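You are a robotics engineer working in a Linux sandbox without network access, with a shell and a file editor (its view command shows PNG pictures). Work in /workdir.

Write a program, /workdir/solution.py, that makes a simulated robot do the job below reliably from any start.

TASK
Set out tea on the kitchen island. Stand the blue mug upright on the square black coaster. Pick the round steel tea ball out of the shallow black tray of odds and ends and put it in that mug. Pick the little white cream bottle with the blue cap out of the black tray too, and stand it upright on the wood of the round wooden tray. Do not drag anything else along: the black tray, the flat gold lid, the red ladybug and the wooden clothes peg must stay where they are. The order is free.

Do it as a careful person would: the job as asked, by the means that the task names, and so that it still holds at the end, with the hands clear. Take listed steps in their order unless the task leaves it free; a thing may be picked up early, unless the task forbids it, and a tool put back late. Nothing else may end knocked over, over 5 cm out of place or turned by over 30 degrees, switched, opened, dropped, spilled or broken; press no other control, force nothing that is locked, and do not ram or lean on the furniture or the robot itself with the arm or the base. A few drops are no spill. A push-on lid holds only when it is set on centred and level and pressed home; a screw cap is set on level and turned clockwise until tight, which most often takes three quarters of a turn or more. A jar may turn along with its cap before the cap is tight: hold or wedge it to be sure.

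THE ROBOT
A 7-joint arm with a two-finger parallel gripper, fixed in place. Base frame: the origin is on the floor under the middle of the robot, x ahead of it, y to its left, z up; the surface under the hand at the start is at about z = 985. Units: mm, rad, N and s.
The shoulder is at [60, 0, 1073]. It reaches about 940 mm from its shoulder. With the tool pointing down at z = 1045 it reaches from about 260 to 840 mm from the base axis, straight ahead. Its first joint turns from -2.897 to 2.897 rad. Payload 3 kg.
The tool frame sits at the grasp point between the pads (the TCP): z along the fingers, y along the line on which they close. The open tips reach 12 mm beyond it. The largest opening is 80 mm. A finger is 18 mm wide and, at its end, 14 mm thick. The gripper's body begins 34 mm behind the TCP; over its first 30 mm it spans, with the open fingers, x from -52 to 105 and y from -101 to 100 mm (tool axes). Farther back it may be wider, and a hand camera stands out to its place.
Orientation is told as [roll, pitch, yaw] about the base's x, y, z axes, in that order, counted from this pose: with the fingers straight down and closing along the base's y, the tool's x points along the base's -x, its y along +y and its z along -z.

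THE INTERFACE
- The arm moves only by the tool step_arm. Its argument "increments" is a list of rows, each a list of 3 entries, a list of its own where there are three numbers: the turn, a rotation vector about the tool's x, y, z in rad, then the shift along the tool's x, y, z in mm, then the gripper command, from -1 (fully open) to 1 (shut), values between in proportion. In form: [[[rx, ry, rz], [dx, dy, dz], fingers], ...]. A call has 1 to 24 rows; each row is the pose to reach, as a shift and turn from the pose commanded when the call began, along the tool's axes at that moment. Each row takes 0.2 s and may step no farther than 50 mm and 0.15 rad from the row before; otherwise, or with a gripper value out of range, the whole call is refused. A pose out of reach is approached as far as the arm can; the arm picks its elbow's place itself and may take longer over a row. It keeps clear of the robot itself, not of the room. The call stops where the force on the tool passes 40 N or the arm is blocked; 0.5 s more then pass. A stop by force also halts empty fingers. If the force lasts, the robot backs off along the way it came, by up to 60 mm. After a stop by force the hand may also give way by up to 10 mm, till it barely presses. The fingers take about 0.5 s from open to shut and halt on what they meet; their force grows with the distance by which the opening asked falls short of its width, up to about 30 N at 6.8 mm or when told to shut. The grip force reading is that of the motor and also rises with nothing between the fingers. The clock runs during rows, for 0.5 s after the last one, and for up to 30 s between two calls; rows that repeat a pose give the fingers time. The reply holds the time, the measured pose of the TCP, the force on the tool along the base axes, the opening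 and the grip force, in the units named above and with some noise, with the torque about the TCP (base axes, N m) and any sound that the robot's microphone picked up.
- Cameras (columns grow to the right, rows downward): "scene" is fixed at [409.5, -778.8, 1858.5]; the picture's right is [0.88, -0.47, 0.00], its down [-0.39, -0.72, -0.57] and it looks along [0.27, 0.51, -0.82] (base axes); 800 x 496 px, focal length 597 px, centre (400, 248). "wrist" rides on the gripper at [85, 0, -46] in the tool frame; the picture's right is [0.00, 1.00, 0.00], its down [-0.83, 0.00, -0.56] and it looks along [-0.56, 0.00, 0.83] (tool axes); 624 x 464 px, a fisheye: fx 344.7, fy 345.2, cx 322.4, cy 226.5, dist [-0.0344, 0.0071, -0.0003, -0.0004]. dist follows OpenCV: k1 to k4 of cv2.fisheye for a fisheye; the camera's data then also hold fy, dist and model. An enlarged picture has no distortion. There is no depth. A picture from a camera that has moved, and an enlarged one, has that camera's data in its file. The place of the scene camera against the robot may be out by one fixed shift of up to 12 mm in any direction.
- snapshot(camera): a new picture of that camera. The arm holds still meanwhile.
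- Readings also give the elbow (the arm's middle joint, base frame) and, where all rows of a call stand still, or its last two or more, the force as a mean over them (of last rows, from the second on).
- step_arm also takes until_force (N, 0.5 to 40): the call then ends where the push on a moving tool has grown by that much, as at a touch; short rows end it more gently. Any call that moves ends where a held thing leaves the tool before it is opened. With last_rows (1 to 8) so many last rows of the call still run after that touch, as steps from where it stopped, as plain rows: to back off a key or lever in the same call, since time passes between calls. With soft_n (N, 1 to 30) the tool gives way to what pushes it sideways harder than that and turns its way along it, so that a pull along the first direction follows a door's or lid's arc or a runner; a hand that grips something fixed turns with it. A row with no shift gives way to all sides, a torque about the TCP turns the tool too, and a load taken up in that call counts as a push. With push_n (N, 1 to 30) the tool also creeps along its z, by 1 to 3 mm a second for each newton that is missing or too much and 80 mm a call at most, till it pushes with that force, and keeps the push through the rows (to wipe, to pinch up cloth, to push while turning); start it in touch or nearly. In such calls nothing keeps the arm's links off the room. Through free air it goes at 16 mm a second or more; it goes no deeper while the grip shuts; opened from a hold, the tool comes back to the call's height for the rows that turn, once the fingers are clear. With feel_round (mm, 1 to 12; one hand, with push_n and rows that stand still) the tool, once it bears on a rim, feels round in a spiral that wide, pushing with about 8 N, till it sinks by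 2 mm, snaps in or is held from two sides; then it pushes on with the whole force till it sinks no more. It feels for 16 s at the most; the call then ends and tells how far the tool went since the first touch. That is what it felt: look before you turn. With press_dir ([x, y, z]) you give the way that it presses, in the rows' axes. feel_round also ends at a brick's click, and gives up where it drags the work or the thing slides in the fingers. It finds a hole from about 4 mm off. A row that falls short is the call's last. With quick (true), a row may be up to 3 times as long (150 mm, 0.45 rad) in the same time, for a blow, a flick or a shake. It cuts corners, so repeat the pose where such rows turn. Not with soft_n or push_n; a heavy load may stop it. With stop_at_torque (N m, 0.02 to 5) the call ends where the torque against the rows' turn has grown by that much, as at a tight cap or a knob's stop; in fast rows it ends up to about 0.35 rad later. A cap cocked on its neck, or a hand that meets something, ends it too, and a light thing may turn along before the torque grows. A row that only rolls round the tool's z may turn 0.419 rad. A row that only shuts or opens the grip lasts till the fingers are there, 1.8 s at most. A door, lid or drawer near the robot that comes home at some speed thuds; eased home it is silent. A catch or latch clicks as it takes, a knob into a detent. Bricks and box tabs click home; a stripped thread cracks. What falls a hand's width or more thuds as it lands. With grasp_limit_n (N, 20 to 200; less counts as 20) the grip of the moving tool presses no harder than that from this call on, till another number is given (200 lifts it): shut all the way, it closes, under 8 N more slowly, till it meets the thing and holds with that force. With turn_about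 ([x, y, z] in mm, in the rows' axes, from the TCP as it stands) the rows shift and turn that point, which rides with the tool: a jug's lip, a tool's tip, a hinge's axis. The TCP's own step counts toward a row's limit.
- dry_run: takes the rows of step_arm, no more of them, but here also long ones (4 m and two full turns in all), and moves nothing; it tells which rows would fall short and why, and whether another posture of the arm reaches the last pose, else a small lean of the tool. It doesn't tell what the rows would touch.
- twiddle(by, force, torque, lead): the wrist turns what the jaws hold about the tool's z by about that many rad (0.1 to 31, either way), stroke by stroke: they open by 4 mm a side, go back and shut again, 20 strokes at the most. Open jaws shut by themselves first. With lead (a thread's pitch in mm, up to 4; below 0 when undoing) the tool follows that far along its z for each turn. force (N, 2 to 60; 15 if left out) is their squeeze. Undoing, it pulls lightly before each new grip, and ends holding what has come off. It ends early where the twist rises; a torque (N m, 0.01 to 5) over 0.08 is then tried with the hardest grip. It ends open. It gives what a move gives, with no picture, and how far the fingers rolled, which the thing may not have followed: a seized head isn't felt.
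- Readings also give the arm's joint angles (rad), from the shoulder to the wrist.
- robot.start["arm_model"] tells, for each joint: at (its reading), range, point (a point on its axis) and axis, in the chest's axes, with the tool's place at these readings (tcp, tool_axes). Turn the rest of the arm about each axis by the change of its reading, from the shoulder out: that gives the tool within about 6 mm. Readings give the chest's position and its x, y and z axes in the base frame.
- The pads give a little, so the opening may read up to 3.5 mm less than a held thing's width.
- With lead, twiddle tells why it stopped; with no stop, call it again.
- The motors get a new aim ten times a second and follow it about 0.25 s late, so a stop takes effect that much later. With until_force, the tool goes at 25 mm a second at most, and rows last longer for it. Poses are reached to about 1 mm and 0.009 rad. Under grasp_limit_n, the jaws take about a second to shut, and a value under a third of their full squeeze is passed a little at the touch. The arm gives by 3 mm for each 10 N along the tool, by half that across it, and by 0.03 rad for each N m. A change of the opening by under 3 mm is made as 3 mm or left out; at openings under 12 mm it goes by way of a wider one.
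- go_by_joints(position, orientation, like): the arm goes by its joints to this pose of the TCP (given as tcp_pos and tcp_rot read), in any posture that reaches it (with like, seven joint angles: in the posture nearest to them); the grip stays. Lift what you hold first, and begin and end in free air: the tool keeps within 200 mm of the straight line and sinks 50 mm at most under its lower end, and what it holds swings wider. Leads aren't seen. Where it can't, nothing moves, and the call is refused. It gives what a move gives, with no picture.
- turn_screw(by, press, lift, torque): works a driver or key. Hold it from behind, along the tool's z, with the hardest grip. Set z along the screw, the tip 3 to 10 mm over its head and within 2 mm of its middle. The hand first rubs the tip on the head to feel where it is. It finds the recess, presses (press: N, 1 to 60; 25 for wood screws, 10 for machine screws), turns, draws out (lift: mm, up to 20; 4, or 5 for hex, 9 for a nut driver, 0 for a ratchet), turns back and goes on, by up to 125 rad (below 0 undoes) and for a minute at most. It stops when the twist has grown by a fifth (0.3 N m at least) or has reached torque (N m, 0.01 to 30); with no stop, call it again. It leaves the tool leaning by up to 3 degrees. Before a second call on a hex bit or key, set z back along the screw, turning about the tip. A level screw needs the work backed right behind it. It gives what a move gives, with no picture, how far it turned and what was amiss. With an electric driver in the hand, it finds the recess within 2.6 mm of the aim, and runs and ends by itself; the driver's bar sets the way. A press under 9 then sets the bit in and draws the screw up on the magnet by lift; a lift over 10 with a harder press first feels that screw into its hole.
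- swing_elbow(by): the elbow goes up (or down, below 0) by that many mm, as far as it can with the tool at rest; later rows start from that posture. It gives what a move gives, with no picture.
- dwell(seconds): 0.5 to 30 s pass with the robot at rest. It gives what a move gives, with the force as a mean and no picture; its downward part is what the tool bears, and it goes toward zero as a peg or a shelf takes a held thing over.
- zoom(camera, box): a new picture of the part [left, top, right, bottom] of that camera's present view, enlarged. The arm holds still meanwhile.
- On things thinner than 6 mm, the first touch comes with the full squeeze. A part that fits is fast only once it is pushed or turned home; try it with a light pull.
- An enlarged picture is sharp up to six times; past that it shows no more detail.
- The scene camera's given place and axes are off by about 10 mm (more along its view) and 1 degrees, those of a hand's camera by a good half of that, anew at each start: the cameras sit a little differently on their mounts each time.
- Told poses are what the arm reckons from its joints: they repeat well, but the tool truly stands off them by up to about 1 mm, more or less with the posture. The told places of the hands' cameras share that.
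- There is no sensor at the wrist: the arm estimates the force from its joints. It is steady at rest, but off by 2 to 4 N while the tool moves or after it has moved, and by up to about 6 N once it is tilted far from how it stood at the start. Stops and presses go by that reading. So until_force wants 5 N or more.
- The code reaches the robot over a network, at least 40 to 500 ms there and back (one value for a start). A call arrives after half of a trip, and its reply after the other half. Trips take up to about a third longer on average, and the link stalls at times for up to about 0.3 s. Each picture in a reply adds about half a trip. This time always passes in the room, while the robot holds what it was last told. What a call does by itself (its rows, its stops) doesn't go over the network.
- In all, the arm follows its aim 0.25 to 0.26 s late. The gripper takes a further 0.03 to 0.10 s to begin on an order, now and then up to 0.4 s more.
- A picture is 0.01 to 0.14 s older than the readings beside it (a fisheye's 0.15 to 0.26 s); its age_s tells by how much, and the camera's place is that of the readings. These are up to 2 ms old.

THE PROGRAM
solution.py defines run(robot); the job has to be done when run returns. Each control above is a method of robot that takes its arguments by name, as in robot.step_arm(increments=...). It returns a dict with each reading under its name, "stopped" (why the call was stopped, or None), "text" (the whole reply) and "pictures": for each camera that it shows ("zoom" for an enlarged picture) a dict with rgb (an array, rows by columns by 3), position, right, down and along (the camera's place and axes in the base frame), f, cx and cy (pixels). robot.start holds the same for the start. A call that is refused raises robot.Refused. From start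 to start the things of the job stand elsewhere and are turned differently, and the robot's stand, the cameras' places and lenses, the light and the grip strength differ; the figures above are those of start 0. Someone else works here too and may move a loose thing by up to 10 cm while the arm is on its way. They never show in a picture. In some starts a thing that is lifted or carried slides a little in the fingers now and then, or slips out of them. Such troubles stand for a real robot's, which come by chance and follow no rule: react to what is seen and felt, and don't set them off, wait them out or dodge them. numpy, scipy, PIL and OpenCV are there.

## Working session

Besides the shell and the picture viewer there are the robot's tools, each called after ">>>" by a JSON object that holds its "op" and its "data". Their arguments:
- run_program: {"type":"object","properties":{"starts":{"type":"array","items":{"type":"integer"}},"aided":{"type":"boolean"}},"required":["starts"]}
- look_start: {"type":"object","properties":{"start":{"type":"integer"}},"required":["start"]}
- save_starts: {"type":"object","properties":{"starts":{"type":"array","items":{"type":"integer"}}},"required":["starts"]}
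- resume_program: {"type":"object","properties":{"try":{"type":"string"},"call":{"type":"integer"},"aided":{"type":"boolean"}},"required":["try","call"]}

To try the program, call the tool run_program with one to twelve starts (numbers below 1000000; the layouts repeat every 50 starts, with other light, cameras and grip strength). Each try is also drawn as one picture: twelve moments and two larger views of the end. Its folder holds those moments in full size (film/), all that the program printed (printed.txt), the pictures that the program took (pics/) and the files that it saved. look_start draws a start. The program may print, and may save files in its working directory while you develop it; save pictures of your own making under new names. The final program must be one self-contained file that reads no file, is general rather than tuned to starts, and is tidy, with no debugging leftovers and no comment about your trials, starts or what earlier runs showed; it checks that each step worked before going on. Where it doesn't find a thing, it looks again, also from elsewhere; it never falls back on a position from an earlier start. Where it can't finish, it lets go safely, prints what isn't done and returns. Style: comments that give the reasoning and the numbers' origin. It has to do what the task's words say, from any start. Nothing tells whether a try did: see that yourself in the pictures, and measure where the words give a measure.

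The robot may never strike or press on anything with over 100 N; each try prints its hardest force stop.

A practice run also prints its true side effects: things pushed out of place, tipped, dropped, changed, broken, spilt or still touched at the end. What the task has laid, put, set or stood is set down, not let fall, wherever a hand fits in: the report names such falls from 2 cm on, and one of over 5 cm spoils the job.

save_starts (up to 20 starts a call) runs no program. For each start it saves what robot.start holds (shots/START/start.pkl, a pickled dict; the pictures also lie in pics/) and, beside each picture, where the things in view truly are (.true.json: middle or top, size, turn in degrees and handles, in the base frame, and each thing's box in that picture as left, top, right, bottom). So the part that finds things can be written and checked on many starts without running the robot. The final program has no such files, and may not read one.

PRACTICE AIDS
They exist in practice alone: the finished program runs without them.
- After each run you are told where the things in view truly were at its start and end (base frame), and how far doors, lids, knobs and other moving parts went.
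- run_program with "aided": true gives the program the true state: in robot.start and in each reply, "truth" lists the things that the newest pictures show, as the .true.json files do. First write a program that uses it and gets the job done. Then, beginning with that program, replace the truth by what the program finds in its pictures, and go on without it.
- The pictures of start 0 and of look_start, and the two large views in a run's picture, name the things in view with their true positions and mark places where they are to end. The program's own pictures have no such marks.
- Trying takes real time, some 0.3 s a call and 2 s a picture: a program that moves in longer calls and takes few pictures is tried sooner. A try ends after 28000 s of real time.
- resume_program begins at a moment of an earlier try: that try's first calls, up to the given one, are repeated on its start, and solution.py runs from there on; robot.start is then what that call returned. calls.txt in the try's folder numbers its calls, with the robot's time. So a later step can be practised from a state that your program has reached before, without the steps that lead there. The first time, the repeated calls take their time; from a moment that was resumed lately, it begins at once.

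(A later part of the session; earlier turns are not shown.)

```bash
cd /workdir && wc -l src/*.py && cat src/a_head.py src/c_move.py
```

```text
   83 src/a_head.py
  344 src/b_see.py
  254 src/c_move.py
  684 src/d_job.py
   37 src/x1.py
   29 src/x2.py
   17 src/x3.py
   35 src/x4.py
   27 src/x5.py
   10 src/x6.py
   25 src/x7.py
   83 src/z_dev.py
 1628 total
"""Set out tea: the bottle onto the wooden tray, the tea ball into the mug, the mug onto the coaster.

The bottle goes first, because it stands in the hand's way over the ball. The ball goes in while the mug is
still on the island, because the flowers hang over the coaster. Things are found by fitting their outlines to
the pictures, and each is looked at again just before it is touched and after it has been left.

Units are mm, rad and N, in the base frame.
A place is [x, y, z of the thing's foot, turn]. A pose of the tool is [x, y, z, roll, pitch, yaw].
"""
from collections import namedtuple
from contextlib import suppress
from itertools import chain

import cv2
import numpy as np
from scipy.ndimage import map_coordinates
from scipy.spatial.transform import Rotation

# The island's height is given with the task; the other measures are those of the things themselves.
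ISLAND = 985.0
TRAY_FLOOR, TRAY_RIM = ISLAND + 4, ISLAND + 25
TRAY_SIZE = np.array([213.0, 122.0])        # along the inner edge of the rim
WOOD, WOOD_RADIUS = ISLAND + 31, 165.0
COASTER_SIDE, COASTER_THICKNESS = 90.0, 8.0
MUG_RADIUS, MUG_HEIGHT, MUG_FLOOR = 40.0, 92.0, 6.0
HANDLE = np.array([(52, 77), (62, 77), (70, 69), (73, 52), (70, 35), (60, 27)], float)  # (out from axis, up)
BOTTLE_RADIUS, BOTTLE_HEIGHT = 17.0, 125.0
BALL_RADIUS = 20.0
PEG_SIZE = np.array([72.0, 11.0])

UP = np.array([0.0, 0.0, 1.0])


class Trouble(Exception):
    """A step did not go as planned; the job looks again and starts that step anew."""


class Stuck(Trouble):
    """A step has no way, or its thing is not to be seen: it has to wait till the other steps are done."""


def unit(v):
    return v / np.maximum(np.linalg.norm(v, axis=-1, keepdims=True), 1e-9)


def dot(a, b):
    return (a * b).sum(-1, keepdims=True)


def wrap(angle):
    return (angle + np.pi) % (2 * np.pi) - np.pi


def heading(angle):
    return np.stack([np.cos(angle), np.sin(angle), np.zeros_like(angle)], -1)


def circle(count):
    return np.arange(count) * 2 * np.pi / count


def apart(a, b):
    """Distance in the plan view."""
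    return np.linalg.norm(a[..., :2] - b[..., :2], axis=-1)


def combinations(*choices):
    return [grid.ravel() for grid in np.meshgrid(*choices, indexing="ij")]


def patch(centre, radius, step):
    """Grid points [x, y] that fill a circle."""
    ticks = step * np.arange(-int(radius / step), int(radius / step) + 1)
    points = np.stack(combinations(ticks, ticks), 1)
    return centre[:2] + points[np.hypot(*points.T) <= radius]


def around(place, radius, step):
    """Copies of a place or pose, moved to the points of a patch round it."""
    points = patch(place, radius, step)
    return np.c_[points, np.tile(place[2:], (len(points), 1))]


# ---------------------------------------------------------------------------------------------- the arm

# From the task's description of the robot and the joint axes of its arm model.
SHOULDER = np.array([60.0, 0.0, 1073.0])
UPPER_ARM, FOREARM, FOREARM_CRANK = 326.6, 392.8, 0.212
WRIST_BACK, WRIST_SIDE = 207.4, 88.0        # from the TCP back along the tool, then across to the wrist joint
CAMERA = np.array([85.0, 0.0, -46.0])
YAWS = circle(36)
AMPLE_ROOM, LEAST_ROOM = 15.0, 3.0      # on the way; places are known to some 2 mm, and the arm cuts corners

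# The mast on the robot's stand and the box on its top (x, y, radius, bottom, top), measured in scene pictures.
MAST = [(-150, 180, 40, 0, 1430), (-120, 180, 110, 1420, 1650)]

# Balls (x, y, z, radius) in the tool frame that cover the gripper's body, its camera and the wrist.
HAND = np.array([(0, y, -52, 18) for y in np.linspace(-84, 84, 11)]
                + [(x, y, z, 20) for x in (-11, 11) for z in (-76, -98) for y in np.linspace(-82, 82, 7)]
                + [(-41, 0, -54, 18), (-41, 0, -70, 18), (93, 0, -64, 26), (55, 0, -88, 16), (0, 75, -125, 18),
                   (-42, -42, -135, 32), (-60, -60, -135, 24)]
                + [(0, 0, z, 50) for z in (-135, -175, -215, -240)], float)
NOTHING = np.zeros((0, 4))


def fingers(opening):
    """Balls that cover the tips (18 x 14 mm, to 12 mm beyond the TCP) and the knuckles above them."""
    tip = [(x, opening / 2 + y, 9, 3) for x in (-6.5, 0, 6.5) for y in (2.5, 12)] + [(0, opening / 2 + 16, -16, 11)]
    return np.vstack([tip, np.array(tip) * [1, -1, 1, 1]])


def bearing(point):
    """The way that the arm points to reach it."""
    return np.arctan2(point[..., 1] - SHOULDER[1], point[..., 0] - SHOULDER[0])


def tool_axes(poses):
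    return Rotation.from_euler("xyz", poses[..., 3:]).as_matrix() @ np.diag([-1.0, 1.0, -1.0])


def pose_at(point, yaw, lean=0.0, roll=0.0):
    """Poses whose fingers lean toward the direction `yaw`, away from the camera.

    The yaw is unwrapped round the middle of the last joint's range, 45 degrees past the way the arm points,
    so that a plain blend of two poses never winds that joint through its stop.
    """
    x, y, z, yaw, lean, roll = np.broadcast_arrays(*np.moveaxis(np.asarray(point, float), -1, 0), yaw, lean, roll)
    middle = bearing(np.stack([x, y], -1)) + np.pi / 4
    return np.stack([x, y, z, roll, -lean, middle + wrap(yaw - middle)], -1)


def shifted(poses, shift):
    return np.concatenate([poses[..., :3] + shift, poses[..., 3:]], -1)


def backed_off(poses, distance=20):
    """Drawn back along the fingers and raised by 40 mm."""
    return shifted(poses, 40 * UP - distance * tool_axes(poses)[..., 2])


def in_hand(balls, pose):
    """Balls given in the base frame, as they ride in the tool frame once gripped at `pose`."""
    return np.c_[(balls[:, :3] - pose[:3]) @ tool_axes(pose), balls[:, 3]]


def riding(balls, poses):
    return poses[:, None, :3] + np.einsum("nij,kj->nki", tool_axes(poses), balls[:, :3])


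def arm_shape(poses):
    """Balls along the arm in its elbow-up posture (centres, radii), and how far it is from its limits (mm)."""
    axes = tool_axes(poses)
    along = axes[:, :, 2]
    hub = poses[:, :3] - WRIST_BACK * along
    forearm = unit(hub - SHOULDER)
    for _ in range(4):      # the wrist's offset and the forearm's direction depend on each other
        link = unit(forearm - dot(forearm, along) * along)
        wrist = hub - WRIST_SIDE * link
        span, out = np.linalg.norm(wrist - SHOULDER, axis=1, keepdims=True), unit(wrist - SHOULDER)
        up = unit(UP - out[:, 2:] * out)
        drop = np.arccos(np.clip((span ** 2 + FOREARM ** 2 - UPPER_ARM ** 2) / (2 * span * FOREARM), -1, 1))
        forearm = np.cos(drop + FOREARM_CRANK) * out - np.sin(drop + FOREARM_CRANK) * up
    elbow = wrist - FOREARM * (np.cos(drop) * out - np.sin(drop) * up)
    bend = np.arccos(np.clip(dot(forearm, along), -1, 1))
    twist = wrap(np.arctan2(dot(link, axes[:, :, 1]), -dot(link, axes[:, :, 0])) + np.pi / 4)
    left = unit(np.cross(forearm, along))
    centres = np.stack([wrist, wrist + 85 * left, wrist + 85 * left - 80 * forearm,
                        wrist + 60 * left - 160 * forearm, wrist - 240 * forearm, elbow], 1)
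    radii = np.array([58, 48, 45, 50, 60, 80])
    # The stretched arm spans 719 mm. Near the last two joints' stops, or with a straight wrist, the robot would
    # swing its elbow down toward the island; a hundredth of a radian counts as a millimetre. It dodges its own
    # mast by itself, which gains it some 45 mm.
    slack = np.min([2 * (714 - span), span - 260, 100 * (bend - 0.25), 100 * (2.9 - bend),
                    100 * (2.62 - np.abs(twist)), 2 * (clearance(centres, radii, MAST)[:, None] + 45)], 0)
    return centres, radii, slack[:, 0]


def clearance(centres, radii, obstacles):
    """The least gap between sets of balls and upright cylinders (x, y, radius, bottom, top)."""
    least = np.full(centres.shape[:-1], np.inf)
    for x, y, radius, bottom, top in obstacles:
        across = np.hypot(centres[..., 0] - x, centres[..., 1] - y) - radius
        over = np.maximum(centres[..., 2] - top, bottom - centres[..., 2])
        gap = np.hypot(np.maximum(across, 0), np.maximum(over, 0)) + np.minimum(np.maximum(across, over), 0)
        least = np.minimum(least, gap)
    return (least - radii).min(-1)


def room(poses, obstacles, load=NOTHING):
    """The margin at each pose, in mm, to the obstacles and to the arm's limits; below 0 it can't be taken."""
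    balls = np.vstack([HAND, load])
    centres, radii, slack = arm_shape(poses)
    return np.min([slack, clearance(centres, radii, obstacles),
                   clearance(riding(balls, poses), balls[:, 3], obstacles)], 0)


def length(a, b):
    """How far the hand goes between two poses; its rim is some 100 mm from the TCP."""
    return np.linalg.norm((b - a)[..., :3], axis=-1) + 100 * np.linalg.norm((b - a)[..., 3:], axis=-1)


def rows_through(poses, step):
    """Poses along straight legs, at most `step` mm and 0.12 rad apart (a row may turn by 0.15)."""
    legs = []
    for a, b in zip(poses, poses[1:]):
        count = int(np.ceil(max(1, np.linalg.norm((b - a)[:3]) / step, np.abs(b - a)[3:].sum() / 0.12)))
        legs.append(np.linspace(a, b, count + 1)[1:])
    return np.vstack(legs)


def least_room(starts, ends, obstacles, load):
    """The least margin along each of the straight legs."""
    starts, ends = np.broadcast_arrays(np.atleast_2d(starts), ends)
    poses = np.linspace(starts, ends, 3 + int(length(starts, ends).max() / 20), axis=1)
    return room(poses.reshape(-1, 6), obstacles, load).reshape(len(starts), -1).min(1)


def ways_out(pose, obstacles, load, keep_lean):
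    """Poses that the hand can go to straight from this one, and the margin on the way to each.

    It rises, and draws back toward the shoulder or along its fingers. As the pose itself may be in a tight spot,
    a way that gets no tighter counts as free.
    """
    inward = bearing(pose) + np.pi
    rise, back, angle, straighten = combinations(
        [0, 40, 90, 160, 260], [0, 60, 130, 220], [inward, inward - 0.9, inward + 0.9, pose[5] + np.pi],
        [0] if keep_lean else [0, 1])
    poses = shifted(np.tile(pose, (len(rise), 1)), rise[:, None] * UP + back[:, None] * heading(angle))
    poses[:, 3:5] *= 1 - straighten[:, None]
    poses = np.unique(poses, axis=0)
    margins, tight = least_room(pose, poses, obstacles, load), room(pose[None], obstacles, load)[0] - 2
    passable = margins >= min(LEAST_ROOM, tight)
    return poses[passable], np.where(margins >= tight, AMPLE_ROOM, np.minimum(margins, AMPLE_ROOM))[passable]


def route(start, goal, obstacles, load, keep_lean):
    """Corners of a short and roomy way to the goal, or None. `keep_lean` is for a load that has to stay upright.

    The hand gets clear at either end first, and turns on the leg between the two.
    """
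    (outs, out_room), (ins, in_room) = (ways_out(end, obstacles, load, keep_lean) for end in (start, goal))
    i, j = combinations(range(len(outs)), range(len(ins)))
    outs, ins, end_room = outs[i], ins[j], np.minimum(out_room[i], in_room[j])
    order = np.argsort(length(start, outs) + length(outs, ins) + length(ins, goal) - 50 * end_room)
    order = order[np.unique(np.geomspace(1, len(order), 900).astype(int)) - 1]      # all short ways, few long ones
    best, way = LEAST_ROOM, None
    for batch in np.array_split(order, len(order) // 20 + 1):
        margins = np.minimum(least_room(outs[batch], ins[batch], obstacles, load), end_room[batch])
        if margins.max() > best:
            best, way = margins.max(), [outs[batch[margins.argmax()]], ins[batch[margins.argmax()]], goal]
        if best == AMPLE_ROOM:
            break
    return way


def level_route(start, goal, obstacles, load):
    """Corners of a way that goes round things instead of over them, or None."""
    corners = around((start + goal) / 2, 320, 40)
    margins = np.minimum(least_room(start, corners, obstacles, load), least_room(corners, goal, obstacles, load))
    best = np.argmax(np.minimum(margins, AMPLE_ROOM) - 0.03 * (length(start, corners) + length(corners, goal)))
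    return [corners[best], goal] if margins[best] > LEAST_ROOM else None


class Arm:
    """Moves to poses of the base frame. Each call starts from the measured pose, so that no error adds up."""

    def __init__(self, robot):
        self.robot = robot
        self.opening = 80.0
        self.take(robot.start)

    def take(self, readings):
        self.readings = readings
        roll, pitch, yaw = readings["tcp_rot"]
        self.pose = pose_at(readings["tcp_pos"], yaw, -pitch, roll)
        self.width = readings["gripper_width"]

    def send(self, rows, **options):
        """Run the rows; gives why the robot stopped, or None."""
        for first in range(0, len(rows), 24):
            part, axes = rows[first:first + 24], tool_axes(self.pose)
            turns = Rotation.from_matrix(axes.T @ tool_axes(part)).as_rotvec()
            shifts = (part[:, :3] - self.pose[:3]) @ axes
            grip = 1 - self.opening / 40
            self.take(self.robot.step_arm(
                increments=[[turn.tolist(), shift.tolist(), grip] for turn, shift in zip(turns, shifts)], **options))
            if self.readings["stopped"]:
                return self.readings["stopped"]
            miss = self.pose - part[-1]
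            if np.linalg.norm(miss[:3]) > 6 or np.abs(wrap(miss[3:])).max() > 0.05:
                raise Trouble("the arm fell short of its aim")
        return None

    def move(self, *goals, step=40):
        """Move through free air. The last pose is repeated, as the arm and its pictures lag by 0.25 s each."""
        stopped = self.send(rows_through([self.pose, *goals, goals[-1]], step))
        if stopped:
            raise Trouble(f"the arm was stopped: {stopped}")

    def is_twisted(self):
        """Left to itself the upper arm rolls ever farther: the elbow leaves the place that arm_shape reckons with,
        and at last the shoulder turns over and meets its stop."""
        return abs(self.readings["joint angles"][2]) > 0.8

    def untwist(self):
        """Bring the upper arm's roll back to nought. The hand swings out by some 100 mm and returns."""
        joints = self.readings["joint angles"]
        like = [float(bearing(self.pose)), 0, 0, joints[3], 0, *joints[5:]]
        self.take(self.robot.go_by_joints(
            position=self.readings["tcp_pos"], orientation=self.readings["tcp_rot"], like=like))

    def feel(self, goal, force):
        """Move slowly toward the goal; True if something was touched on the way.

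        The force reading wanders by 2 to 4 N in motion, so a touch counts only if it comes again at the same
        place after the tool has drawn back a little.
        """
        touch, back = None, 3 * unit((self.pose - goal)[:3])
        for _ in range(5):
            stopped = self.send(rows_through([self.pose, goal], 3), until_force=force)
            if not stopped:
                return False
            if "left the tool" in stopped:
                raise Trouble(f"the arm was stopped: {stopped}")
            if touch is not None and np.linalg.norm(self.pose[:3] - touch) < 1.5:
                break
            touch = self.pose[:3]
            self.move(shifted(self.pose, back))
        return True

    def grip(self, opening):
        """Set the fingers and give them the 0.6 s that they need; gives the width that they then have."""
        self.opening = opening
        self.send(np.tile(self.pose, (3, 1)))
        return self.width
```

```bash
cd /workdir && cat src/d_job.py
```

```text
# ---------------------------------------------------------------------------------------------- the job

FLOWER_TOP = WOOD + 330
ALOFT = np.r_[SHOULDER[:2], FLOWER_TOP + 90]        # over the shoulder, at a height where the hand meets nothing
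CAP_GRIP = BOTTLE_HEIGHT - 17       # low on the cap, with the tips beside the neck, so that a slide loses nothing
CAP_OPENING = 56                    # 20 mm to spare on each side of the cap
BALL_GRIP = 7       # the TCP above the ball's middle: the tips pass its equator by 5 mm and stay over the floor
SLIDE = 28                          # how far the bottle can slide and still be held
LIFT, HOVER = SLIDE + 24, SLIDE + 7     # the black tray's wall is 21 mm high
SKIM = 20           # the mug's height over what it crosses: less than the fingers reach into it
RIM_OPENING = 26    # 11 mm to spare on each side of the mug's wall


def mug_balls(mug):
    """Balls that cover the mug, for keeping it clear of things while it is carried."""
    rings = [np.c_[mug[:3] + (MUG_RADIUS - r) * heading(circle(8)) + z * UP, np.full(8, r + 1)]
             for z, r in ((8, 8), (35, 16), (72, 16))]
    return np.vstack(rings + [np.r_[mug[:3] + 65 * heading(mug[3]) + z * UP, 16] for z in (37, 67)])


def bottle_balls(bottle):
    """They reach 15 mm under its foot; with the usual margin, that leaves room for any slide."""
    return np.array([[*(bottle[:3] + z * UP), BOTTLE_RADIUS] for z in np.linspace(BOTTLE_RADIUS - 15, 75, 5)])


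def rim_grip(foot, yaw, lean, side):
    """Poses that pinch the mug's wall, with the mug on the hand's right (side 1) or left (side -1).

    The mug's weight levers against the pinch, so the fingers reach in as deep as they can: to 4 mm short of
    where the gripper's body meets the rim, which a leaning hand does sooner.
    """
    depth = np.interp(abs(lean), np.radians([0, 20, 34, 52]), [28, 23, 16, 5])
    wall = foot[..., :3] + (MUG_RADIUS - 2) * side * heading(yaw + np.pi / 2) - 3 * np.sin(lean) * heading(yaw)
    return pose_at(wall + (MUG_HEIGHT - depth) * UP, yaw, lean)


def carried(place, grip, pose):
    """Where an upright thing that was gripped at its place is once the hand has gone on to `pose`."""
    foot = pose[:3] + tool_axes(pose) @ tool_axes(grip).T @ (place[:3] - grip[:3])
    return np.r_[foot, place[3] + pose[5] - grip[5]]


def room_to_grip(poses, lift, obstacles, opening):
    """The least margin at the poses, with the thing lifted, and with the hand backed off."""
    stages = poses, shifted(poses, lift * UP), backed_off(poses)
    return np.min([room(stage, obstacles, fingers(opening)) for stage in stages], 0)


class Job:
    def __init__(self, robot):
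        self.robot, self.arm = robot, Arm(robot)
        self.mount = np.zeros(6)
        self.casts = [colour_cast(robot.start["pictures"]["wrist"]["rgb"])]
        self.at = {}                # the places of the things, as last seen
        self.vase_doubt = 90.0      # how far off a first sight of the vase, with no calibration, may be
        self.held = None            # the name of the thing in the fingers
        self.load = NOTHING         # its balls in the tool frame
        self.origin = None          # the pose and the opening with which to put it back after trouble
        self.doubted = None         # the place at which a last look has not found its thing
        self.ball_rides = False     # whether the ball has gone into the mug, and so goes where that goes
        self.regrips_left = 8       # so that misread pictures can't keep a thing from its place for good

    # What is known of the room.

    def level(self, points):
        """The height of what a thing would stand on at points [x, y]."""
        z = np.full(len(points), ISLAND)
        if "tray" in self.at:
            z[self.inside("tray", TRAY_SIZE, points)] = TRAY_FLOOR
        if "wood" in self.at:
            z[apart(points, self.at["wood"]) < WOOD_RADIUS] = WOOD
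        return z

    def level_or_coaster(self, points):
        z = self.level(points)
        if "coaster" in self.at:
            z[self.inside("coaster", COASTER_SIDE, points)] = self.at["coaster"][2] + COASTER_THICKNESS
        return z

    def inside(self, name, size, points):
        place = self.at[name]
        own_axes = heading(place[3] + np.array([0, np.pi / 2]))[:, :2]
        return (np.abs((points[:, :2] - place[:2]) @ own_axes.T) < size / 2).all(1)

    def standing_things(self, *but):
        """Upright cylinders (x, y, radius, bottom, top) round everything tall."""
        doubt = self.vase_doubt
        shapes = {"vase": [(0, 40 + doubt, 0, 182), (0, 60 + doubt, 182, 219), (0, 85 + doubt, 209, 330)],
                  "candle": [(0, 46, 0, 96)],
                  "bottle": [(0, BOTTLE_RADIUS, 0, BOTTLE_HEIGHT)],
                  "mug": [(0, MUG_RADIUS, 0, MUG_HEIGHT), (55, 12, 0, 82), (70, 12, 0, 82)]}
        return [(*(place[:3] + out * heading(place[3]))[:2], radius, place[2] + bottom, place[2] + top)
                for name, place in self.at.items() if name not in but
                for out, radius, bottom, top in shapes.get(name, [])]

    def obstacles(self, *but):
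        flat = [(0, 0, 3000, 0, ISLAND)]
        if "wood" in self.at:
            flat.append((*self.at["wood"][:2], WOOD_RADIUS, 0, WOOD))
        if "coaster" in self.at:
            coaster = self.at["coaster"]
            flat.append((*coaster[:2], COASTER_SIDE / np.sqrt(2), 0, coaster[2] + COASTER_THICKNESS))
        if "tray" in self.at and "tray" not in but:
            tray = self.at["tray"]
            flat += [(*(tray[:3] + out * heading(tray[3]))[:2], 85, 0, TRAY_RIM) for out in (-55, 0, 55)]
        if "vase" not in self.at:       # the flowers may be anywhere that the hand could meet them
            flat.append((*(SHOULDER[:2] + 1000 * unit(self.arm.pose[:2] - SHOULDER[:2])), 700, 0, FLOWER_TOP))
        return flat + self.standing_things(*but)

    def low_things(self):
        """What the finger tips could meet in the black tray: its floor, its walls and the odds and ends."""
        tray = self.at["tray"]
        half = TRAY_SIZE / 2 + 2
        wall = [(x, y) for x in np.linspace(-half[0], half[0], 55) for y in (-half[1], half[1])]
        wall += [(x, y) for x in (-half[0], half[0]) for y in np.linspace(-half[1], half[1], 32)]
        low = [(*(tray[:3] + x * heading(tray[3]) + y * heading(tray[3] + np.pi / 2))[:2], 4, 0, TRAY_RIM + 1)
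               for x, y in wall]
        low += [(*tray[:2], 125, 0, TRAY_FLOOR), (*self.at["lid"][:2], 35, 0, TRAY_FLOOR + 4)]
        if "ladybug" in self.at:
            low += [(*self.at["ladybug"][:2], r, 0, TRAY_FLOOR + z) for r, z in ((22, 9), (16, 15), (9, 19))]
        if "peg" in self.at:
            peg = self.at["peg"]
            low += [(*(peg[:3] + out * heading(peg[3]))[:2], 8, 0, TRAY_FLOOR + 10) for out in range(-30, 31, 6)]
        return low

    # Going and looking.

    def burden(self):
        return np.vstack([fingers(self.arm.opening), self.load])

    def travel(self, *goals):
        """Go to the first of the goals to which there is a way, mending the arm's posture first where need be."""
        if self.arm.is_twisted() and not self.held:
            with suppress(Trouble, self.robot.Refused):
                self.withdraw()
                self.arm.untwist()
        self.go(*goals)

    def go(self, *goals):
        for goal in goals:
            way = route(self.arm.pose, goal, self.obstacles(self.held), self.burden(), self.held in ("bottle", "mug"))
            if way is not None:
                return self.arm.move(*way, step=30 if self.held == "mug" else 42)
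        raise Stuck("no free way for the arm")

    def withdraw(self):
        """Take the hand well clear of everything."""
        bearings, yaws = combinations(np.linspace(-1.4, 1.4, 15), YAWS)
        poses = pose_at(ALOFT + 400 * heading(bearings), yaws)
        worth = np.minimum(room(poses, self.obstacles()), 100) - 0.05 * length(self.arm.pose, poses)
        self.go(poses[worth.argmax()])

    def turning(self, poses):
        return np.abs(poses[:, 5] - self.arm.pose[5])

    def snapshot(self):
        picture = self.robot.snapshot(camera="wrist")["pictures"]["wrist"]
        if len(self.casts) < 7:         # from the survey's wide views; close ones are filled by one colour
            self.casts.append(colour_cast(picture["rgb"]))
        return View(picture, np.median(self.casts, 0), self.mount)

    def look_at(self, point, distance, yaw=None, slant=0.0, but=()):
        """A picture of the point from that distance, `slant` off the vertical and with the hand near `yaw`.

        The picture is free of the fingers from 0 to 45 degrees off the tool's axis; the point goes near the
        middle of that. Room for the arm and a clear line of sight come before the wishes.
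        """
        yaws, leans, dips, distances = combinations(
            YAWS, np.radians(np.arange(-30, 41, 10)), np.radians([18, 28]), distance * np.array([1, 1.3]))
        axes = tool_axes(pose_at(point, yaws, leans))
        sight = np.cos(dips)[:, None] * axes[:, :, 2] - np.sin(dips)[:, None] * axes[:, :, 0]
        poses = pose_at(point - distances[:, None] * sight - axes @ CAMERA, yaws, leans)
        margin = room(poses, self.obstacles(self.held), self.burden())
        share = np.linspace(0.2, 1, 9)
        cone = point - (distances[:, None] * share)[..., None] * sight[:, None]
        blocked = np.maximum(-clearance(cone, 50 * (1 - share), self.standing_things(*but)), 0)
        cost = (40 * np.abs(np.arccos(np.minimum(-sight[:, 2], 1)) - slant) + 25 * (distances / distance - 1)
                + (3 * self.turning(poses) if yaw is None else 25 * np.abs(wrap(yaws - yaw)))
                + 0.7 * blocked - np.minimum(margin, 30))
        order = np.argsort(cost)
        self.travel(*poses[order[margin[order] >= 12][:50:10]])
        return self.snapshot()

    def middle(self, name):
        return self.at[name][:3] + LOOKS[name].height * UP

    def note(self, views, name, near, radius, level):
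        """Keep the thing's place if it is found."""
        place = find(views, name, near, radius, level)
        if place is not None:
            self.at[name] = place
        return place is not None

    def sight(self, view, name, radius, enough=None):
        """Search near the thing's last place and note the new one; gives how far it lies off, or None."""
        last, level = self.at[name], self.level_or_coaster
        if name == "coaster":       # the mug may stand on it
            level = self.level
            view.hide(self.standing_things("vase"))
        place = find([view], name, last, radius, level, enough)
        if place is None:
            return None
        if name == "mug":
            place[3] = last[3]
        self.at[name] = place
        return apart(place, last)

    def locate(self, name):
        """Look at a thing from close above; where it isn't, look from ever farther off and from other sides."""
        last = self.at[name]
        for misses in range(7):
            if misses:
                view = self.look_at(self.middle(name), 220 + 40 * misses, self.arm.pose[5] + 2, 0.3, but=[name])
                if self.sight(view, name, 130 + 70 * misses) is None:
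                    continue
            for _ in range(2):      # only a sight from straight above is exact
                view = self.look_at(self.middle(name), 210, but=[name])
                off = self.sight(view, name, 130)
                if off is None:
                    break
                if off < 25:
                    return view
            self.at[name] = last
        raise Stuck(f"the {name} is not to be seen")

    def locate_mug(self):
        views = [self.locate("mug")]
        while (direction := handle_direction(views, self.at["mug"])) is None:
            if len(views) == 4:
                raise Stuck("the mug's handle is not to be seen")
            views.append(self.look_at(self.middle("mug"), 250, self.arm.pose[5] + 2, 0.4, but=["mug"]))
        self.at["mug"][3] = direction
        return views[0]

    def confirm(self, name):
        """A last look from where the hand is: someone may have moved the thing meanwhile.

        The view is not the best, so a poor match will do if it is at the right place. Along the line of sight
        that place is told some three times less well than across it. If the thing has been seen from above at
        the very place that was doubted before, the view is at fault: the blue mug may stand behind the blue cap.
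        """
        view, last, middle = self.snapshot(), self.at[name], self.middle(name)
        seen = self.sight(view, name, 30, 0.65 * LOOKS[name].enough) is not None
        shift, sight = self.middle(name) - middle, unit(middle - view.eye)
        if not seen or np.linalg.norm(shift - 2 / 3 * dot(shift, sight) * sight) > 8:     # what the fingers can spare
            doubted, self.doubted = self.doubted, last.copy()
            if doubted is None or apart(doubted, last) > 3:
                raise Trouble(f"the {name} is no longer where it was")
        self.at[name] = last        # the look from above was the more exact one

    # The survey.

    def sweep(self):
        """Pictures from above the flowers, to either side in turn; that also takes the arm out of the scene's way."""
        ahead = bearing(np.array(self.robot.start["tcp_pos"]))
        for turn in np.clip(ahead + np.array([0, 0.6, -0.6, 1.2, -1.2]), -1.6, 1.6):        # short of the mast
            with suppress(Trouble):
                self.travel(pose_at(ALOFT + 400 * heading(turn), turn))
            yield [self.robot.snapshot(camera=camera)["pictures"][camera] for camera in ("wrist", "scene")]

    def find_roughly(self, first_pictures):
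        """Find the lid (for the black tray), the vase (for the wooden one) and the mug, in uncalibrated pictures.

        The room's clutter can match by up to 0.7, so the search goes on till each has been seen clearly better.
        """
        levels = {"lid": TRAY_FLOOR, "vase": WOOD, "mug": ISLAND}
        sights, unsure = dict.fromkeys(levels, Sight(0, None)), levels
        for pictures in chain([first_pictures], self.sweep()):
            views = [View(picture, colour_cast(picture["rgb"]), np.zeros(6)) for picture in pictures]
            for name in unsure:
                if (sight := clearest(views, name, SHOULDER, 1100, levels[name])).score > sights[name].score:
                    sights[name] = sight
            if not (unsure := [name for name in levels if sights[name].score < 0.76]):
                break
        if missing := [name for name in levels if sights[name].place is None]:
            raise Trouble(f"not to be seen: {', '.join(missing)}")
        self.at.update({name: sight.place for name, sight in sights.items()})

    def survey_black_tray(self):
        """Look at it from four sides, calibrate the hand camera on its things, and measure the tray.
< truncated lines 281-403 >
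...       with suppress(Trouble):
                self.arm.feel(shifted(self.arm.pose, (grip[2] - 14 - self.arm.pose[2]) * UP), 6)
            self.note_load()
            with suppress(Trouble):
                self.let_go(opening)
        elif self.held:
            self.note_load()
        self.held, self.load = None, NOTHING
        with suppress(Trouble):
            self.rise(min(self.arm.pose[2] + 50, WOOD + BOTTLE_HEIGHT + 40))

    def note_load(self):
        self.at[self.held][:2] = riding(self.load, self.arm.pose[None])[0].mean(0)[:2]

    def first_carriable(self, name, plans, balls):
        """The best of the plans (worth, grip, pose to set down at) along which the thing can be carried."""
        for _, pick, put in sorted(plans, key=lambda plan: -plan[0]):
            load = np.vstack([fingers(0), in_hand(balls, pick)])
            if route(shifted(pick, LIFT * UP), shifted(put, HOVER * UP), self.obstacles(name), load, True):
                return pick, put
        raise Stuck(f"no way to bring the {name} to its place")

    # The bottle.

    def bottle_is_set(self):
        self.locate("bottle")
        bottle = self.at["bottle"]
        on_wood = apart(bottle, self.at["wood"]) < WOOD_RADIUS - BOTTLE_RADIUS
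        return on_wood and not self.inside("coaster", COASTER_SIDE + 2 * BOTTLE_RADIUS, bottle[None])[0]

    def free_spots(self):
        """Spots on the bare wood for the bottle, and their worth: well inside, and out of the mug's way."""
        spots = patch(self.at["wood"], WOOD_RADIUS - BOTTLE_RADIUS - 18, 10)
        spots = spots[apart(spots, self.at["coaster"]) > COASTER_SIDE / np.sqrt(2) + BOTTLE_RADIUS + 15]
        feet = np.c_[spots, np.full(len(spots), WOOD)]
        gaps = clearance(feet[:, None] + 40 * UP, BOTTLE_RADIUS, self.standing_things("bottle"))
        feet, gaps = feet[gaps > 15], gaps[gaps > 15]
        worth = 0.2 * np.minimum(gaps, 40) - 0.4 * np.maximum(apart(feet, self.at["wood"]), 100)
        with suppress(Stuck):
            pick, put = self.plan_mug("bottle")
            path = rows_through([shifted(pick, 60 * UP), shifted(put, SKIM * UP), put, backed_off(put)], 30)
            balls = np.vstack([HAND, in_hand(mug_balls(self.at["mug"]), pick)])
            for index, (x, y, _) in enumerate(feet):
                gap = clearance(riding(balls, path), balls[:, 3], [(x, y, BOTTLE_RADIUS, 0, WOOD + BOTTLE_HEIGHT)])
                worth[index] += 0.6 * min(gap.min(), 35)
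        return feet, worth

    def plan_bottle(self):
        """The grip on the cap and the pose for setting down. They share one lean, so the bottle stays upright."""
        obstacles, (feet, comfort) = self.obstacles("bottle"), self.free_spots()
        spot, yaws = combinations(np.arange(len(feet)), YAWS[::2])
        plans = []
        for lean in np.radians([0, 12, 24, 35, 45, 55, 65]):
            picks = pose_at(self.at["bottle"][:3] + CAP_GRIP * UP, YAWS, lean)
            puts = pose_at(feet[spot] + CAP_GRIP * UP, yaws, lean)
            pick_room, put_room = (room_to_grip(poses, LIFT, obstacles, CAP_OPENING) for poses in (picks, puts))
            # Turning takes time, and the bottle is safest when it is not long in the air.
            worth = (np.minimum(pick_room, 30)[:, None] + np.minimum(put_room, 30) - 100 * (put_room < 10)
                     + comfort[spot] - 25 * lean - 4 * np.abs(picks[:, None, 5] - puts[:, 5]))
            i, j = np.unravel_index(worth.argmax(), worth.shape)
            if min(pick_room[i], put_room[j]) > 5:
                plans.append((worth[i, j], picks[i], puts[j]))
        return self.first_carriable("bottle", plans, bottle_balls(self.at["bottle"]))

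    def set_bottle(self):
        pick, put = self.plan_bottle()
        self.arm.opening = CAP_OPENING
        self.travel(shifted(pick, 50 * UP))
        self.confirm("bottle")
        self.take_hold("bottle", pick, (12, 24), bottle_balls(self.at["bottle"]))
        self.lift(LIFT)
        self.check_slide(sag(self.snapshot(), carried(self.at["bottle"], pick, self.arm.pose)) > 8)  # 4 if well held
        self.travel(shifted(put, HOVER * UP))
        self.set_down(put, 46)
        self.at["bottle"] = np.r_[put[:2], WOOD, 0]

    # The tea ball.

    def ball_is_in(self):
        view, mug = self.locate_mug(), self.at["mug"]
        if self.ball_rides or apart(self.at["ball"], mug) < MUG_RADIUS:
            self.at["ball"][:2] = mug[:2]
            self.ball_rides = holds_ball(view, mug) or holds_ball(
                self.look_at(self.middle("mug"), 210, self.arm.pose[5] + 2, but=["mug"]), mug)
        if not self.ball_rides:
            view = self.locate("ball")
            self.note([view], "ladybug", self.at["tray"], 100, TRAY_FLOOR)      # a falling ball may have nudged it
            self.ball_rides = apart(self.at["ball"], mug) < MUG_RADIUS
        return self.ball_rides

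    def plan_ball(self):
        """The grip on the ball and the opening to come with.

        The tips have to be free both open and shut, or they would sweep something along. In a tight spot, a roll
        lifts one of them over the wall or the ladybug.
        """
        overs, ease = self.over_mug()
        centre, obstacles, low = self.middle("ball"), self.obstacles("tray"), self.low_things()
        yaws, leans, rolls = combinations(YAWS, np.radians([0, 18, 34]), np.radians([0, -10, 10, -15, 15, -20, 20]))
        poses = pose_at(centre, yaws, leans, rolls)
        poses = shifted(poses, -BALL_GRIP * tool_axes(poses)[:, :, 2])
        margin = np.minimum(room(poses, obstacles), room(backed_off(poses), obstacles))
        onward = np.max(ease - 8 * np.abs(poses[:, None, 5] - overs[:, 5]), 1)      # little turning with the ball
        plans = []
        for opening in (56, 51, 47):        # the flange is 43 mm across, the ball 38 from pole to pole
            sweep = np.vstack([fingers(opening), fingers(38)])
            tips = clearance(riding(sweep, poses), sweep[:, 3], low + obstacles)
            worth = (6 * np.minimum(tips, 7) + 20 * np.minimum(tips, 1.5) + 1.2 * opening
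                     + np.minimum(margin, 25) - 100 * (margin < 5) + onward - 20 * leans - 25 * np.abs(rolls))
            i = worth.argmax()
            if margin[i] >= 5 and tips[i] > -2:
                plans.append((worth[i], poses[i], opening))
        if not plans:
            raise Stuck("no way to get the fingers round the ball")
        return max(plans, key=lambda plan: plan[0])[1:]

    def over_mug(self):
        """Poses that hold the ball 20 mm clear over the mug's mouth, and their worth: upright is best."""
        yaws, leans = combinations(YAWS, np.radians(np.arange(0, 46, 5)))
        poses = pose_at(self.middle("mug") + (BALL_RADIUS + 20) * UP, yaws, leans)
        poses = shifted(poses, -(BALL_GRIP + 1) * tool_axes(poses)[:, :, 2])
        margin = np.minimum(room(poses, self.obstacles()), room(shifted(poses, -55 * UP), self.obstacles("mug")))
        if margin.max() < 5:
            raise Stuck("no way to reach over the mug")
        return poses[margin >= 5], (np.minimum(margin, 20) - 50 * leans)[margin >= 5]

    def put_ball_in(self):
        pick, self.arm.opening = self.plan_ball()
        self.travel(shifted(pick, -55 * tool_axes(pick)[:, 2]))
        self.confirm("ball")
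        self.take_hold("ball", pick, (32, 45), np.array([[*self.middle("ball"), BALL_RADIUS + 2]]))
        self.lift(LIFT)
        for _ in range(4):      # the mug may have been moved meanwhile; the ball hides a part of its rim
            overs, ease = self.over_mug()
            self.travel(over := overs[np.argmax(ease - 8 * self.turning(overs))])
            off = self.sight(self.snapshot(), "mug", 40, 0.45)
            if off is not None and off < 8:
                break
            self.locate_mug()
        else:
            raise Trouble("the mug does not stay put")
        self.lower_into_mug(over)

    def lower_into_mug(self, over):
        """Bring the ball down as far as the fingers fit into the mouth, which is to their knuckles, and let go.

        In there they open to 43 mm at the most, just the flange's width. If that doesn't free the ball, it is let
        go with the tips just over the rim.
        """
        self.check_hold()
        if self.arm.feel(shifted(over, -66 * UP), 5):
            self.arm.move(shifted(self.arm.pose, 2 * UP))
        self.check_hold()
        if self.arm.pose[2] > self.middle("mug")[2] + 20:
            raise Trouble("the ball does not go into the mug")
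        if not self.frees_ball(45):         # no wider, or the fingers push hard on the mug
            self.arm.move(shifted(over, -28 * UP), step=5)
            if not self.frees_ball(50):
                raise Trouble("the ball does not come out of the fingers")
        self.held, self.load, self.ball_rides = None, NOTHING, True
        self.arm.move(over, step=15)

    def frees_ball(self, opening):
        """Open the fingers, then feel whether the ball is gone: gripped anyhow, it reads 35 mm or more."""
        self.arm.grip(opening)
        return self.arm.grip(26) < 31

    # The mug.

    def mug_is_set(self):
        if apart(self.at["mug"], self.at["coaster"]) > 2 * MUG_RADIUS:
            return False
        self.locate("mug")
        for turn in (0, 1.5, 1.5):      # under the mug only about one side of the coaster shows
            view = self.look_at(self.middle("coaster"), 280, self.arm.pose[5] + turn, 0.6, but=["mug"])
            if self.sight(view, "coaster", 90, 0.45) is not None:
                break
        else:
            self.locate("coaster")
        return apart(self.at["mug"], self.at["coaster"]) < 8        # its whole foot, 74 mm across, is on it

    def plan_mug(self, *but):
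        """The grip on the rim and the pose for setting down. They share lean and side, but not the yaw."""
        mug, obstacles = self.at["mug"], self.obstacles("mug", *but)
        goal = self.at["coaster"][:3] + COASTER_THICKNESS * UP
        handle_there = goal + 70 * heading(mug[3] + YAWS - YAWS[:, None]) + 50 * UP     # [pick's yaw, put's yaw]
        handle_room = clearance(handle_there[:, :, None], 12, self.standing_things("mug", *but))
        plans = []
        for side, lean in zip(*combinations([1, -1], np.radians([0, 10, 20, 27, 34, 40, 46, 52, -10, -20, -30]))):
            # Held by one side of its rim, the mug hangs with its foot some 3 mm toward that side.
            picks = rim_grip(mug, YAWS, lean, side)
            puts = rim_grip(goal - 3 * side * heading(YAWS + np.pi / 2), YAWS, lean, side)
            pick_room = room_to_grip(picks, LIFT, obstacles, RIM_OPENING)
            put_room = room_to_grip(puts, SKIM, obstacles, RIM_OPENING)
            # The outer finger needs a good 30 degrees between itself and the handle.
            pick_room = np.minimum(pick_room, 100 * (np.abs(wrap(YAWS + side * np.pi / 2 - mug[3])) - 0.55))
            margin = np.minimum(np.minimum(pick_room[:, None], put_room), handle_room)
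            # Once there is ample room, the least lean is best, as it gives the deepest grip.
            spare = np.minimum(pick_room, 50)[:, None] + np.minimum(put_room, 50)
            worth = (np.minimum(margin, AMPLE_ROOM) + 0.03 * spare - 35 * lean ** 2
                     - 1.5 * np.abs(picks[:, None, 5] - puts[:, 5]))
            i, j = np.unravel_index(worth.argmax(), worth.shape)
            if margin[i, j] > 2:
                plans.append((worth[i, j], picks[i], puts[j]))
        return self.first_carriable("mug", plans, mug_balls(mug))

    def skim_to_wood(self, put, lifted):
        """Carry the mug low over the island to the edge of the wooden tray, where there is such a way.

        Should it slide, it then comes to stand before it is out of the fingers. Dragged on, its foot could catch
        on an edge and topple it, so after every 60 mm it is compared with its picture when just `lifted`.
        """
        obstacles, stops = self.obstacles("mug"), around(np.r_[put[:2], self.arm.pose[2], put[3:]], 200, 10)
        margins = room(stops, obstacles, self.burden())
        stop = stops[np.argmin(apart(stops, put) - 20 * np.minimum(margins, AMPLE_ROOM))]
        if way := level_route(self.arm.pose, stop, obstacles, self.burden()):
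            rows = rows_through([self.arm.pose, *way], 30)
            for first in range(0, len(rows), 2):
                stretch = rows[first:first + 2]
                self.origin = shifted(stretch[-1], -SKIM * UP), RIM_OPENING
                self.arm.move(*stretch)
                self.check_hold()
                self.check_slide(drift(lifted, self.snapshot()) > 3)        # 1 or 2 if well held

    def set_mug(self):
        if apart(self.at["mug"], self.at["coaster"]) > 2 * MUG_RADIUS:
            self.locate("coaster")
        self.locate_mug()
        mug, (pick, put) = self.at["mug"], self.plan_mug()
        self.arm.opening = RIM_OPENING
        self.travel(backed_off(pick))
        self.confirm("mug")
        self.take_hold("mug", pick, (2, 11), mug_balls(mug))
        gripped = self.snapshot()
        self.lift(SKIM)
        lifted = self.snapshot()
        self.check_slide(drift(gripped, lifted) > 5)        # up to 4 as the pads take its weight
        if mug[2] == ISLAND:
            self.skim_to_wood(put, lifted)
        self.travel(shifted(put, SKIM * UP))
        self.set_down(put, RIM_OPENING)
        self.at["mug"] = carried(mug, pick, put)

    # The whole.

    def achieve(self, is_done, act):
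        """Look, and act until a look shows the step done. A slip or a moved thing only costs another try."""
        for _ in range(12):
            try:
                if is_done():
                    return True
                act()
            except (Trouble, self.robot.Refused) as trouble:
                print(f"Trouble: {trouble}")
                self.recover()
                if isinstance(trouble, Stuck):
                    break
        return False


def run(robot):
    job = Job(robot)
    steps = {"the bottle on the wooden tray": (job.bottle_is_set, job.set_bottle),
             "the tea ball in the mug": (job.ball_is_in, job.put_ball_in),
             "the mug on the coaster": (job.mug_is_set, job.set_mug)}
    done = dict.fromkeys(steps, False)
    try:
        job.survey()
        # A later round checks that all still holds, and takes up what had no way before the others were done.
        for later in (False, True, True):
            for what, (is_done, act) in steps.items():
                done[what] = job.achieve(is_done, act)
            if later and all(done.values()):
                break
    except (Trouble, robot.Refused) as trouble:
        print(f"Stopping: {trouble}")
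    with suppress(Trouble, robot.Refused):
        if job.held:
            job.recover()
        job.withdraw()
    undone = [what for what in steps if not done[what]]
    print(f"Not done: {'; '.join(undone)}." if undone else "Tea is set out.")
```

```bash
cd /workdir && sed -n 276,410p src/d_job.py
```

```text
            raise Trouble(f"not to be seen: {', '.join(missing)}")
        self.at.update({name: sight.place for name, sight in sights.items()})

    def survey_black_tray(self):
        """Look at it from four sides, calibrate the hand camera on its things, and measure the tray.

        The tray is known to be round the lid, so its best match counts even if it is poor, as before calibration.
        """
        ahead = bearing(self.middle("lid"))
        views = [self.look_at(self.middle("lid"), 340, ahead - np.pi / 2)]
        lid = find(views, "lid", self.at["lid"], 120, TRAY_FLOOR, 0.5)
        tray = None if lid is None else find(views, "tray", lid, 100, ISLAND, 0.15)
        if tray is None:
            raise Trouble("the black tray is not where it seemed to be")
        for quarter, slant in enumerate((0.4, 0.1, 0.4)):
            views.append(self.look_at(tray[:3] + 50 * UP, 250, ahead + quarter * np.pi / 2, slant))
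        marks = {"lid": lid,
                 "bottle": clearest(views, "bottle", tray, 130, TRAY_FLOOR).place,
                 "flange": clearest(views, "flange", tray, 110, TRAY_FLOOR).place,
                 "mug": clearest(views, "mug", self.at["mug"], 80, ISLAND).place}
        marks = {name: place for name, place in marks.items() if place is not None}
        calibrate(views, marks)
        if not self.note(views, "tray", lid, 100, ISLAND):
            raise Trouble("the black tray is not to be seen")
        for name in ("ladybug", "peg"):
            self.note(views, name, self.at["tray"], 100, TRAY_FLOOR)
        middle = np.r_[self.at["tray"][:2], TRAY_FLOOR, 0]      # where to begin looking for what was missed so far
        self.at.update(lid=lid, bottle=marks.get("bottle", middle), ball=marks.get("flange", middle.copy()))

    def survey_wooden_tray(self):
        """Measure the wooden tray and what is on it, adding views from other sides until all has been seen.

        The first view is from far and low, as the hand may not come near the flowers before the vase is known,
        and from above they hide it.
        """
        views, yaw = [], None
        for _ in range(7):
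            if self.vase_doubt:
                views.append(self.look_at(self.middle("vase"), 430, yaw, 0.9, but=["vase"]))
            else:
                views.append(self.look_at(self.at.get("wood", self.at["vase"])[:3] + 40 * UP, 340, yaw, 0.45))
            yaw = self.arm.pose[5] + 1.3
            if not self.note(views, "vase", self.at["vase"], 40 + self.vase_doubt, WOOD):
                if len(views) == 3:
                    break
                continue
            self.vase_doubt = 0.0
            if not self.note(views, "wood", self.at["vase"], WOOD_RADIUS - 30, ISLAND):
                continue
            self.note(views, "candle", self.at["wood"], WOOD_RADIUS - 30, WOOD)
            self.note(views[-1:], "coaster", self.at["wood"], WOOD_RADIUS + 100, self.level)
            if len(views) >= 3 and {"candle", "coaster"} <= self.at.keys():
                return
        if missing := {"wood", "coaster"} - self.at.keys():
            raise Trouble(f"not to be seen: {', '.join(sorted(missing))}")

    def survey(self):
        pictures = self.robot.start["pictures"].values()
        for tries_left in (2, 1, 0):
            try:
                self.find_roughly(pictures)
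                self.survey_black_tray()
                self.survey_wooden_tray()
                self.locate_mug()
                return
            except Trouble as trouble:
                if not tries_left:
                    raise
                print(f"Surveying again: {trouble}")
                self.at, self.vase_doubt, pictures = {}, 90.0, []
                self.rise(FLOWER_TOP + 60)

    # Taking and leaving.

    def take_hold(self, name, grip, widths, load):
        """From just above `grip`: reach down, shut the fingers, and check the width that they hold."""
        opening = self.arm.opening
        if self.arm.feel(grip, 8) and np.linalg.norm((self.arm.pose - grip)[:3]) > 4:
            raise Trouble(f"the fingers met something on their way to the {name}")
        if not widths[0] < self.arm.grip(0) < widths[1]:
            self.arm.grip(opening)
            raise Trouble(f"the fingers did not close on the {name}")
        self.held, self.load, self.origin = name, in_hand(load, grip), (grip, opening)

    def lift(self, height):
        self.arm.move(shifted(self.origin[0], height * UP), step=12)
        self.check_hold()

    def check_hold(self):
        if self.arm.width < 2:
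            raise Trouble(f"the {self.held} slipped out of the fingers")

    def check_slide(self, has_slid):
        """A thing that has slid once would not outlast another slide, so it is set down, to be taken anew."""
        if has_slid and self.regrips_left:
            self.regrips_left -= 1
            trouble = Trouble(f"the {self.held} has slid in the fingers")
            self.note_load()
            self.set_down(*self.origin)
            raise trouble

    def set_down(self, pose, opening):
        """Lower the held thing until it stands, as it may have slid in the fingers, and let go."""
        self.check_hold()
        if not self.arm.feel(shifted(pose, -14 * UP), 7 if self.held == "mug" else 5):
            raise Trouble(f"nothing bears the {self.held} here")
        self.let_go(opening)

    def let_go(self, opening):
        self.arm.grip(opening)
        self.held, self.load = None, NOTHING
        self.arm.move(backed_off(self.arm.pose), step=15)

    def rise(self, z):
        """Go up to that height, drawing the arm in as far as its reach calls for."""
        if z > self.arm.pose[2]:
            inward = unit((SHOULDER - self.arm.pose[:3]) * [1, 1, 0])
            above = shifted(self.arm.pose, (z - self.arm.pose[2]) * UP)
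            poses = np.array([shifted(above, back * inward) for back in range(0, 200, 10)])
            self.arm.move(poses[np.argmax(arm_shape(poses)[2] > 4)], step=20)

    def recover(self):
        """After trouble: put back what is still held, note where a lost thing fell, and get the hand clear."""
        if self.held and self.arm.grip(0) > 2:
            grip, opening = self.origin
            with suppress(Trouble):         # with no way back, it is set down right here
                self.travel(shifted(grip, LIFT * UP))
            with suppress(Trouble):
                self.arm.feel(shifted(self.arm.pose, (grip[2] - 14 - self.arm.pose[2]) * UP), 6)
            self.note_load()
            with suppress(Trouble):
                self.let_go(opening)
        elif self.held:
            self.note_load()
        self.held, self.load = None, NOTHING
```

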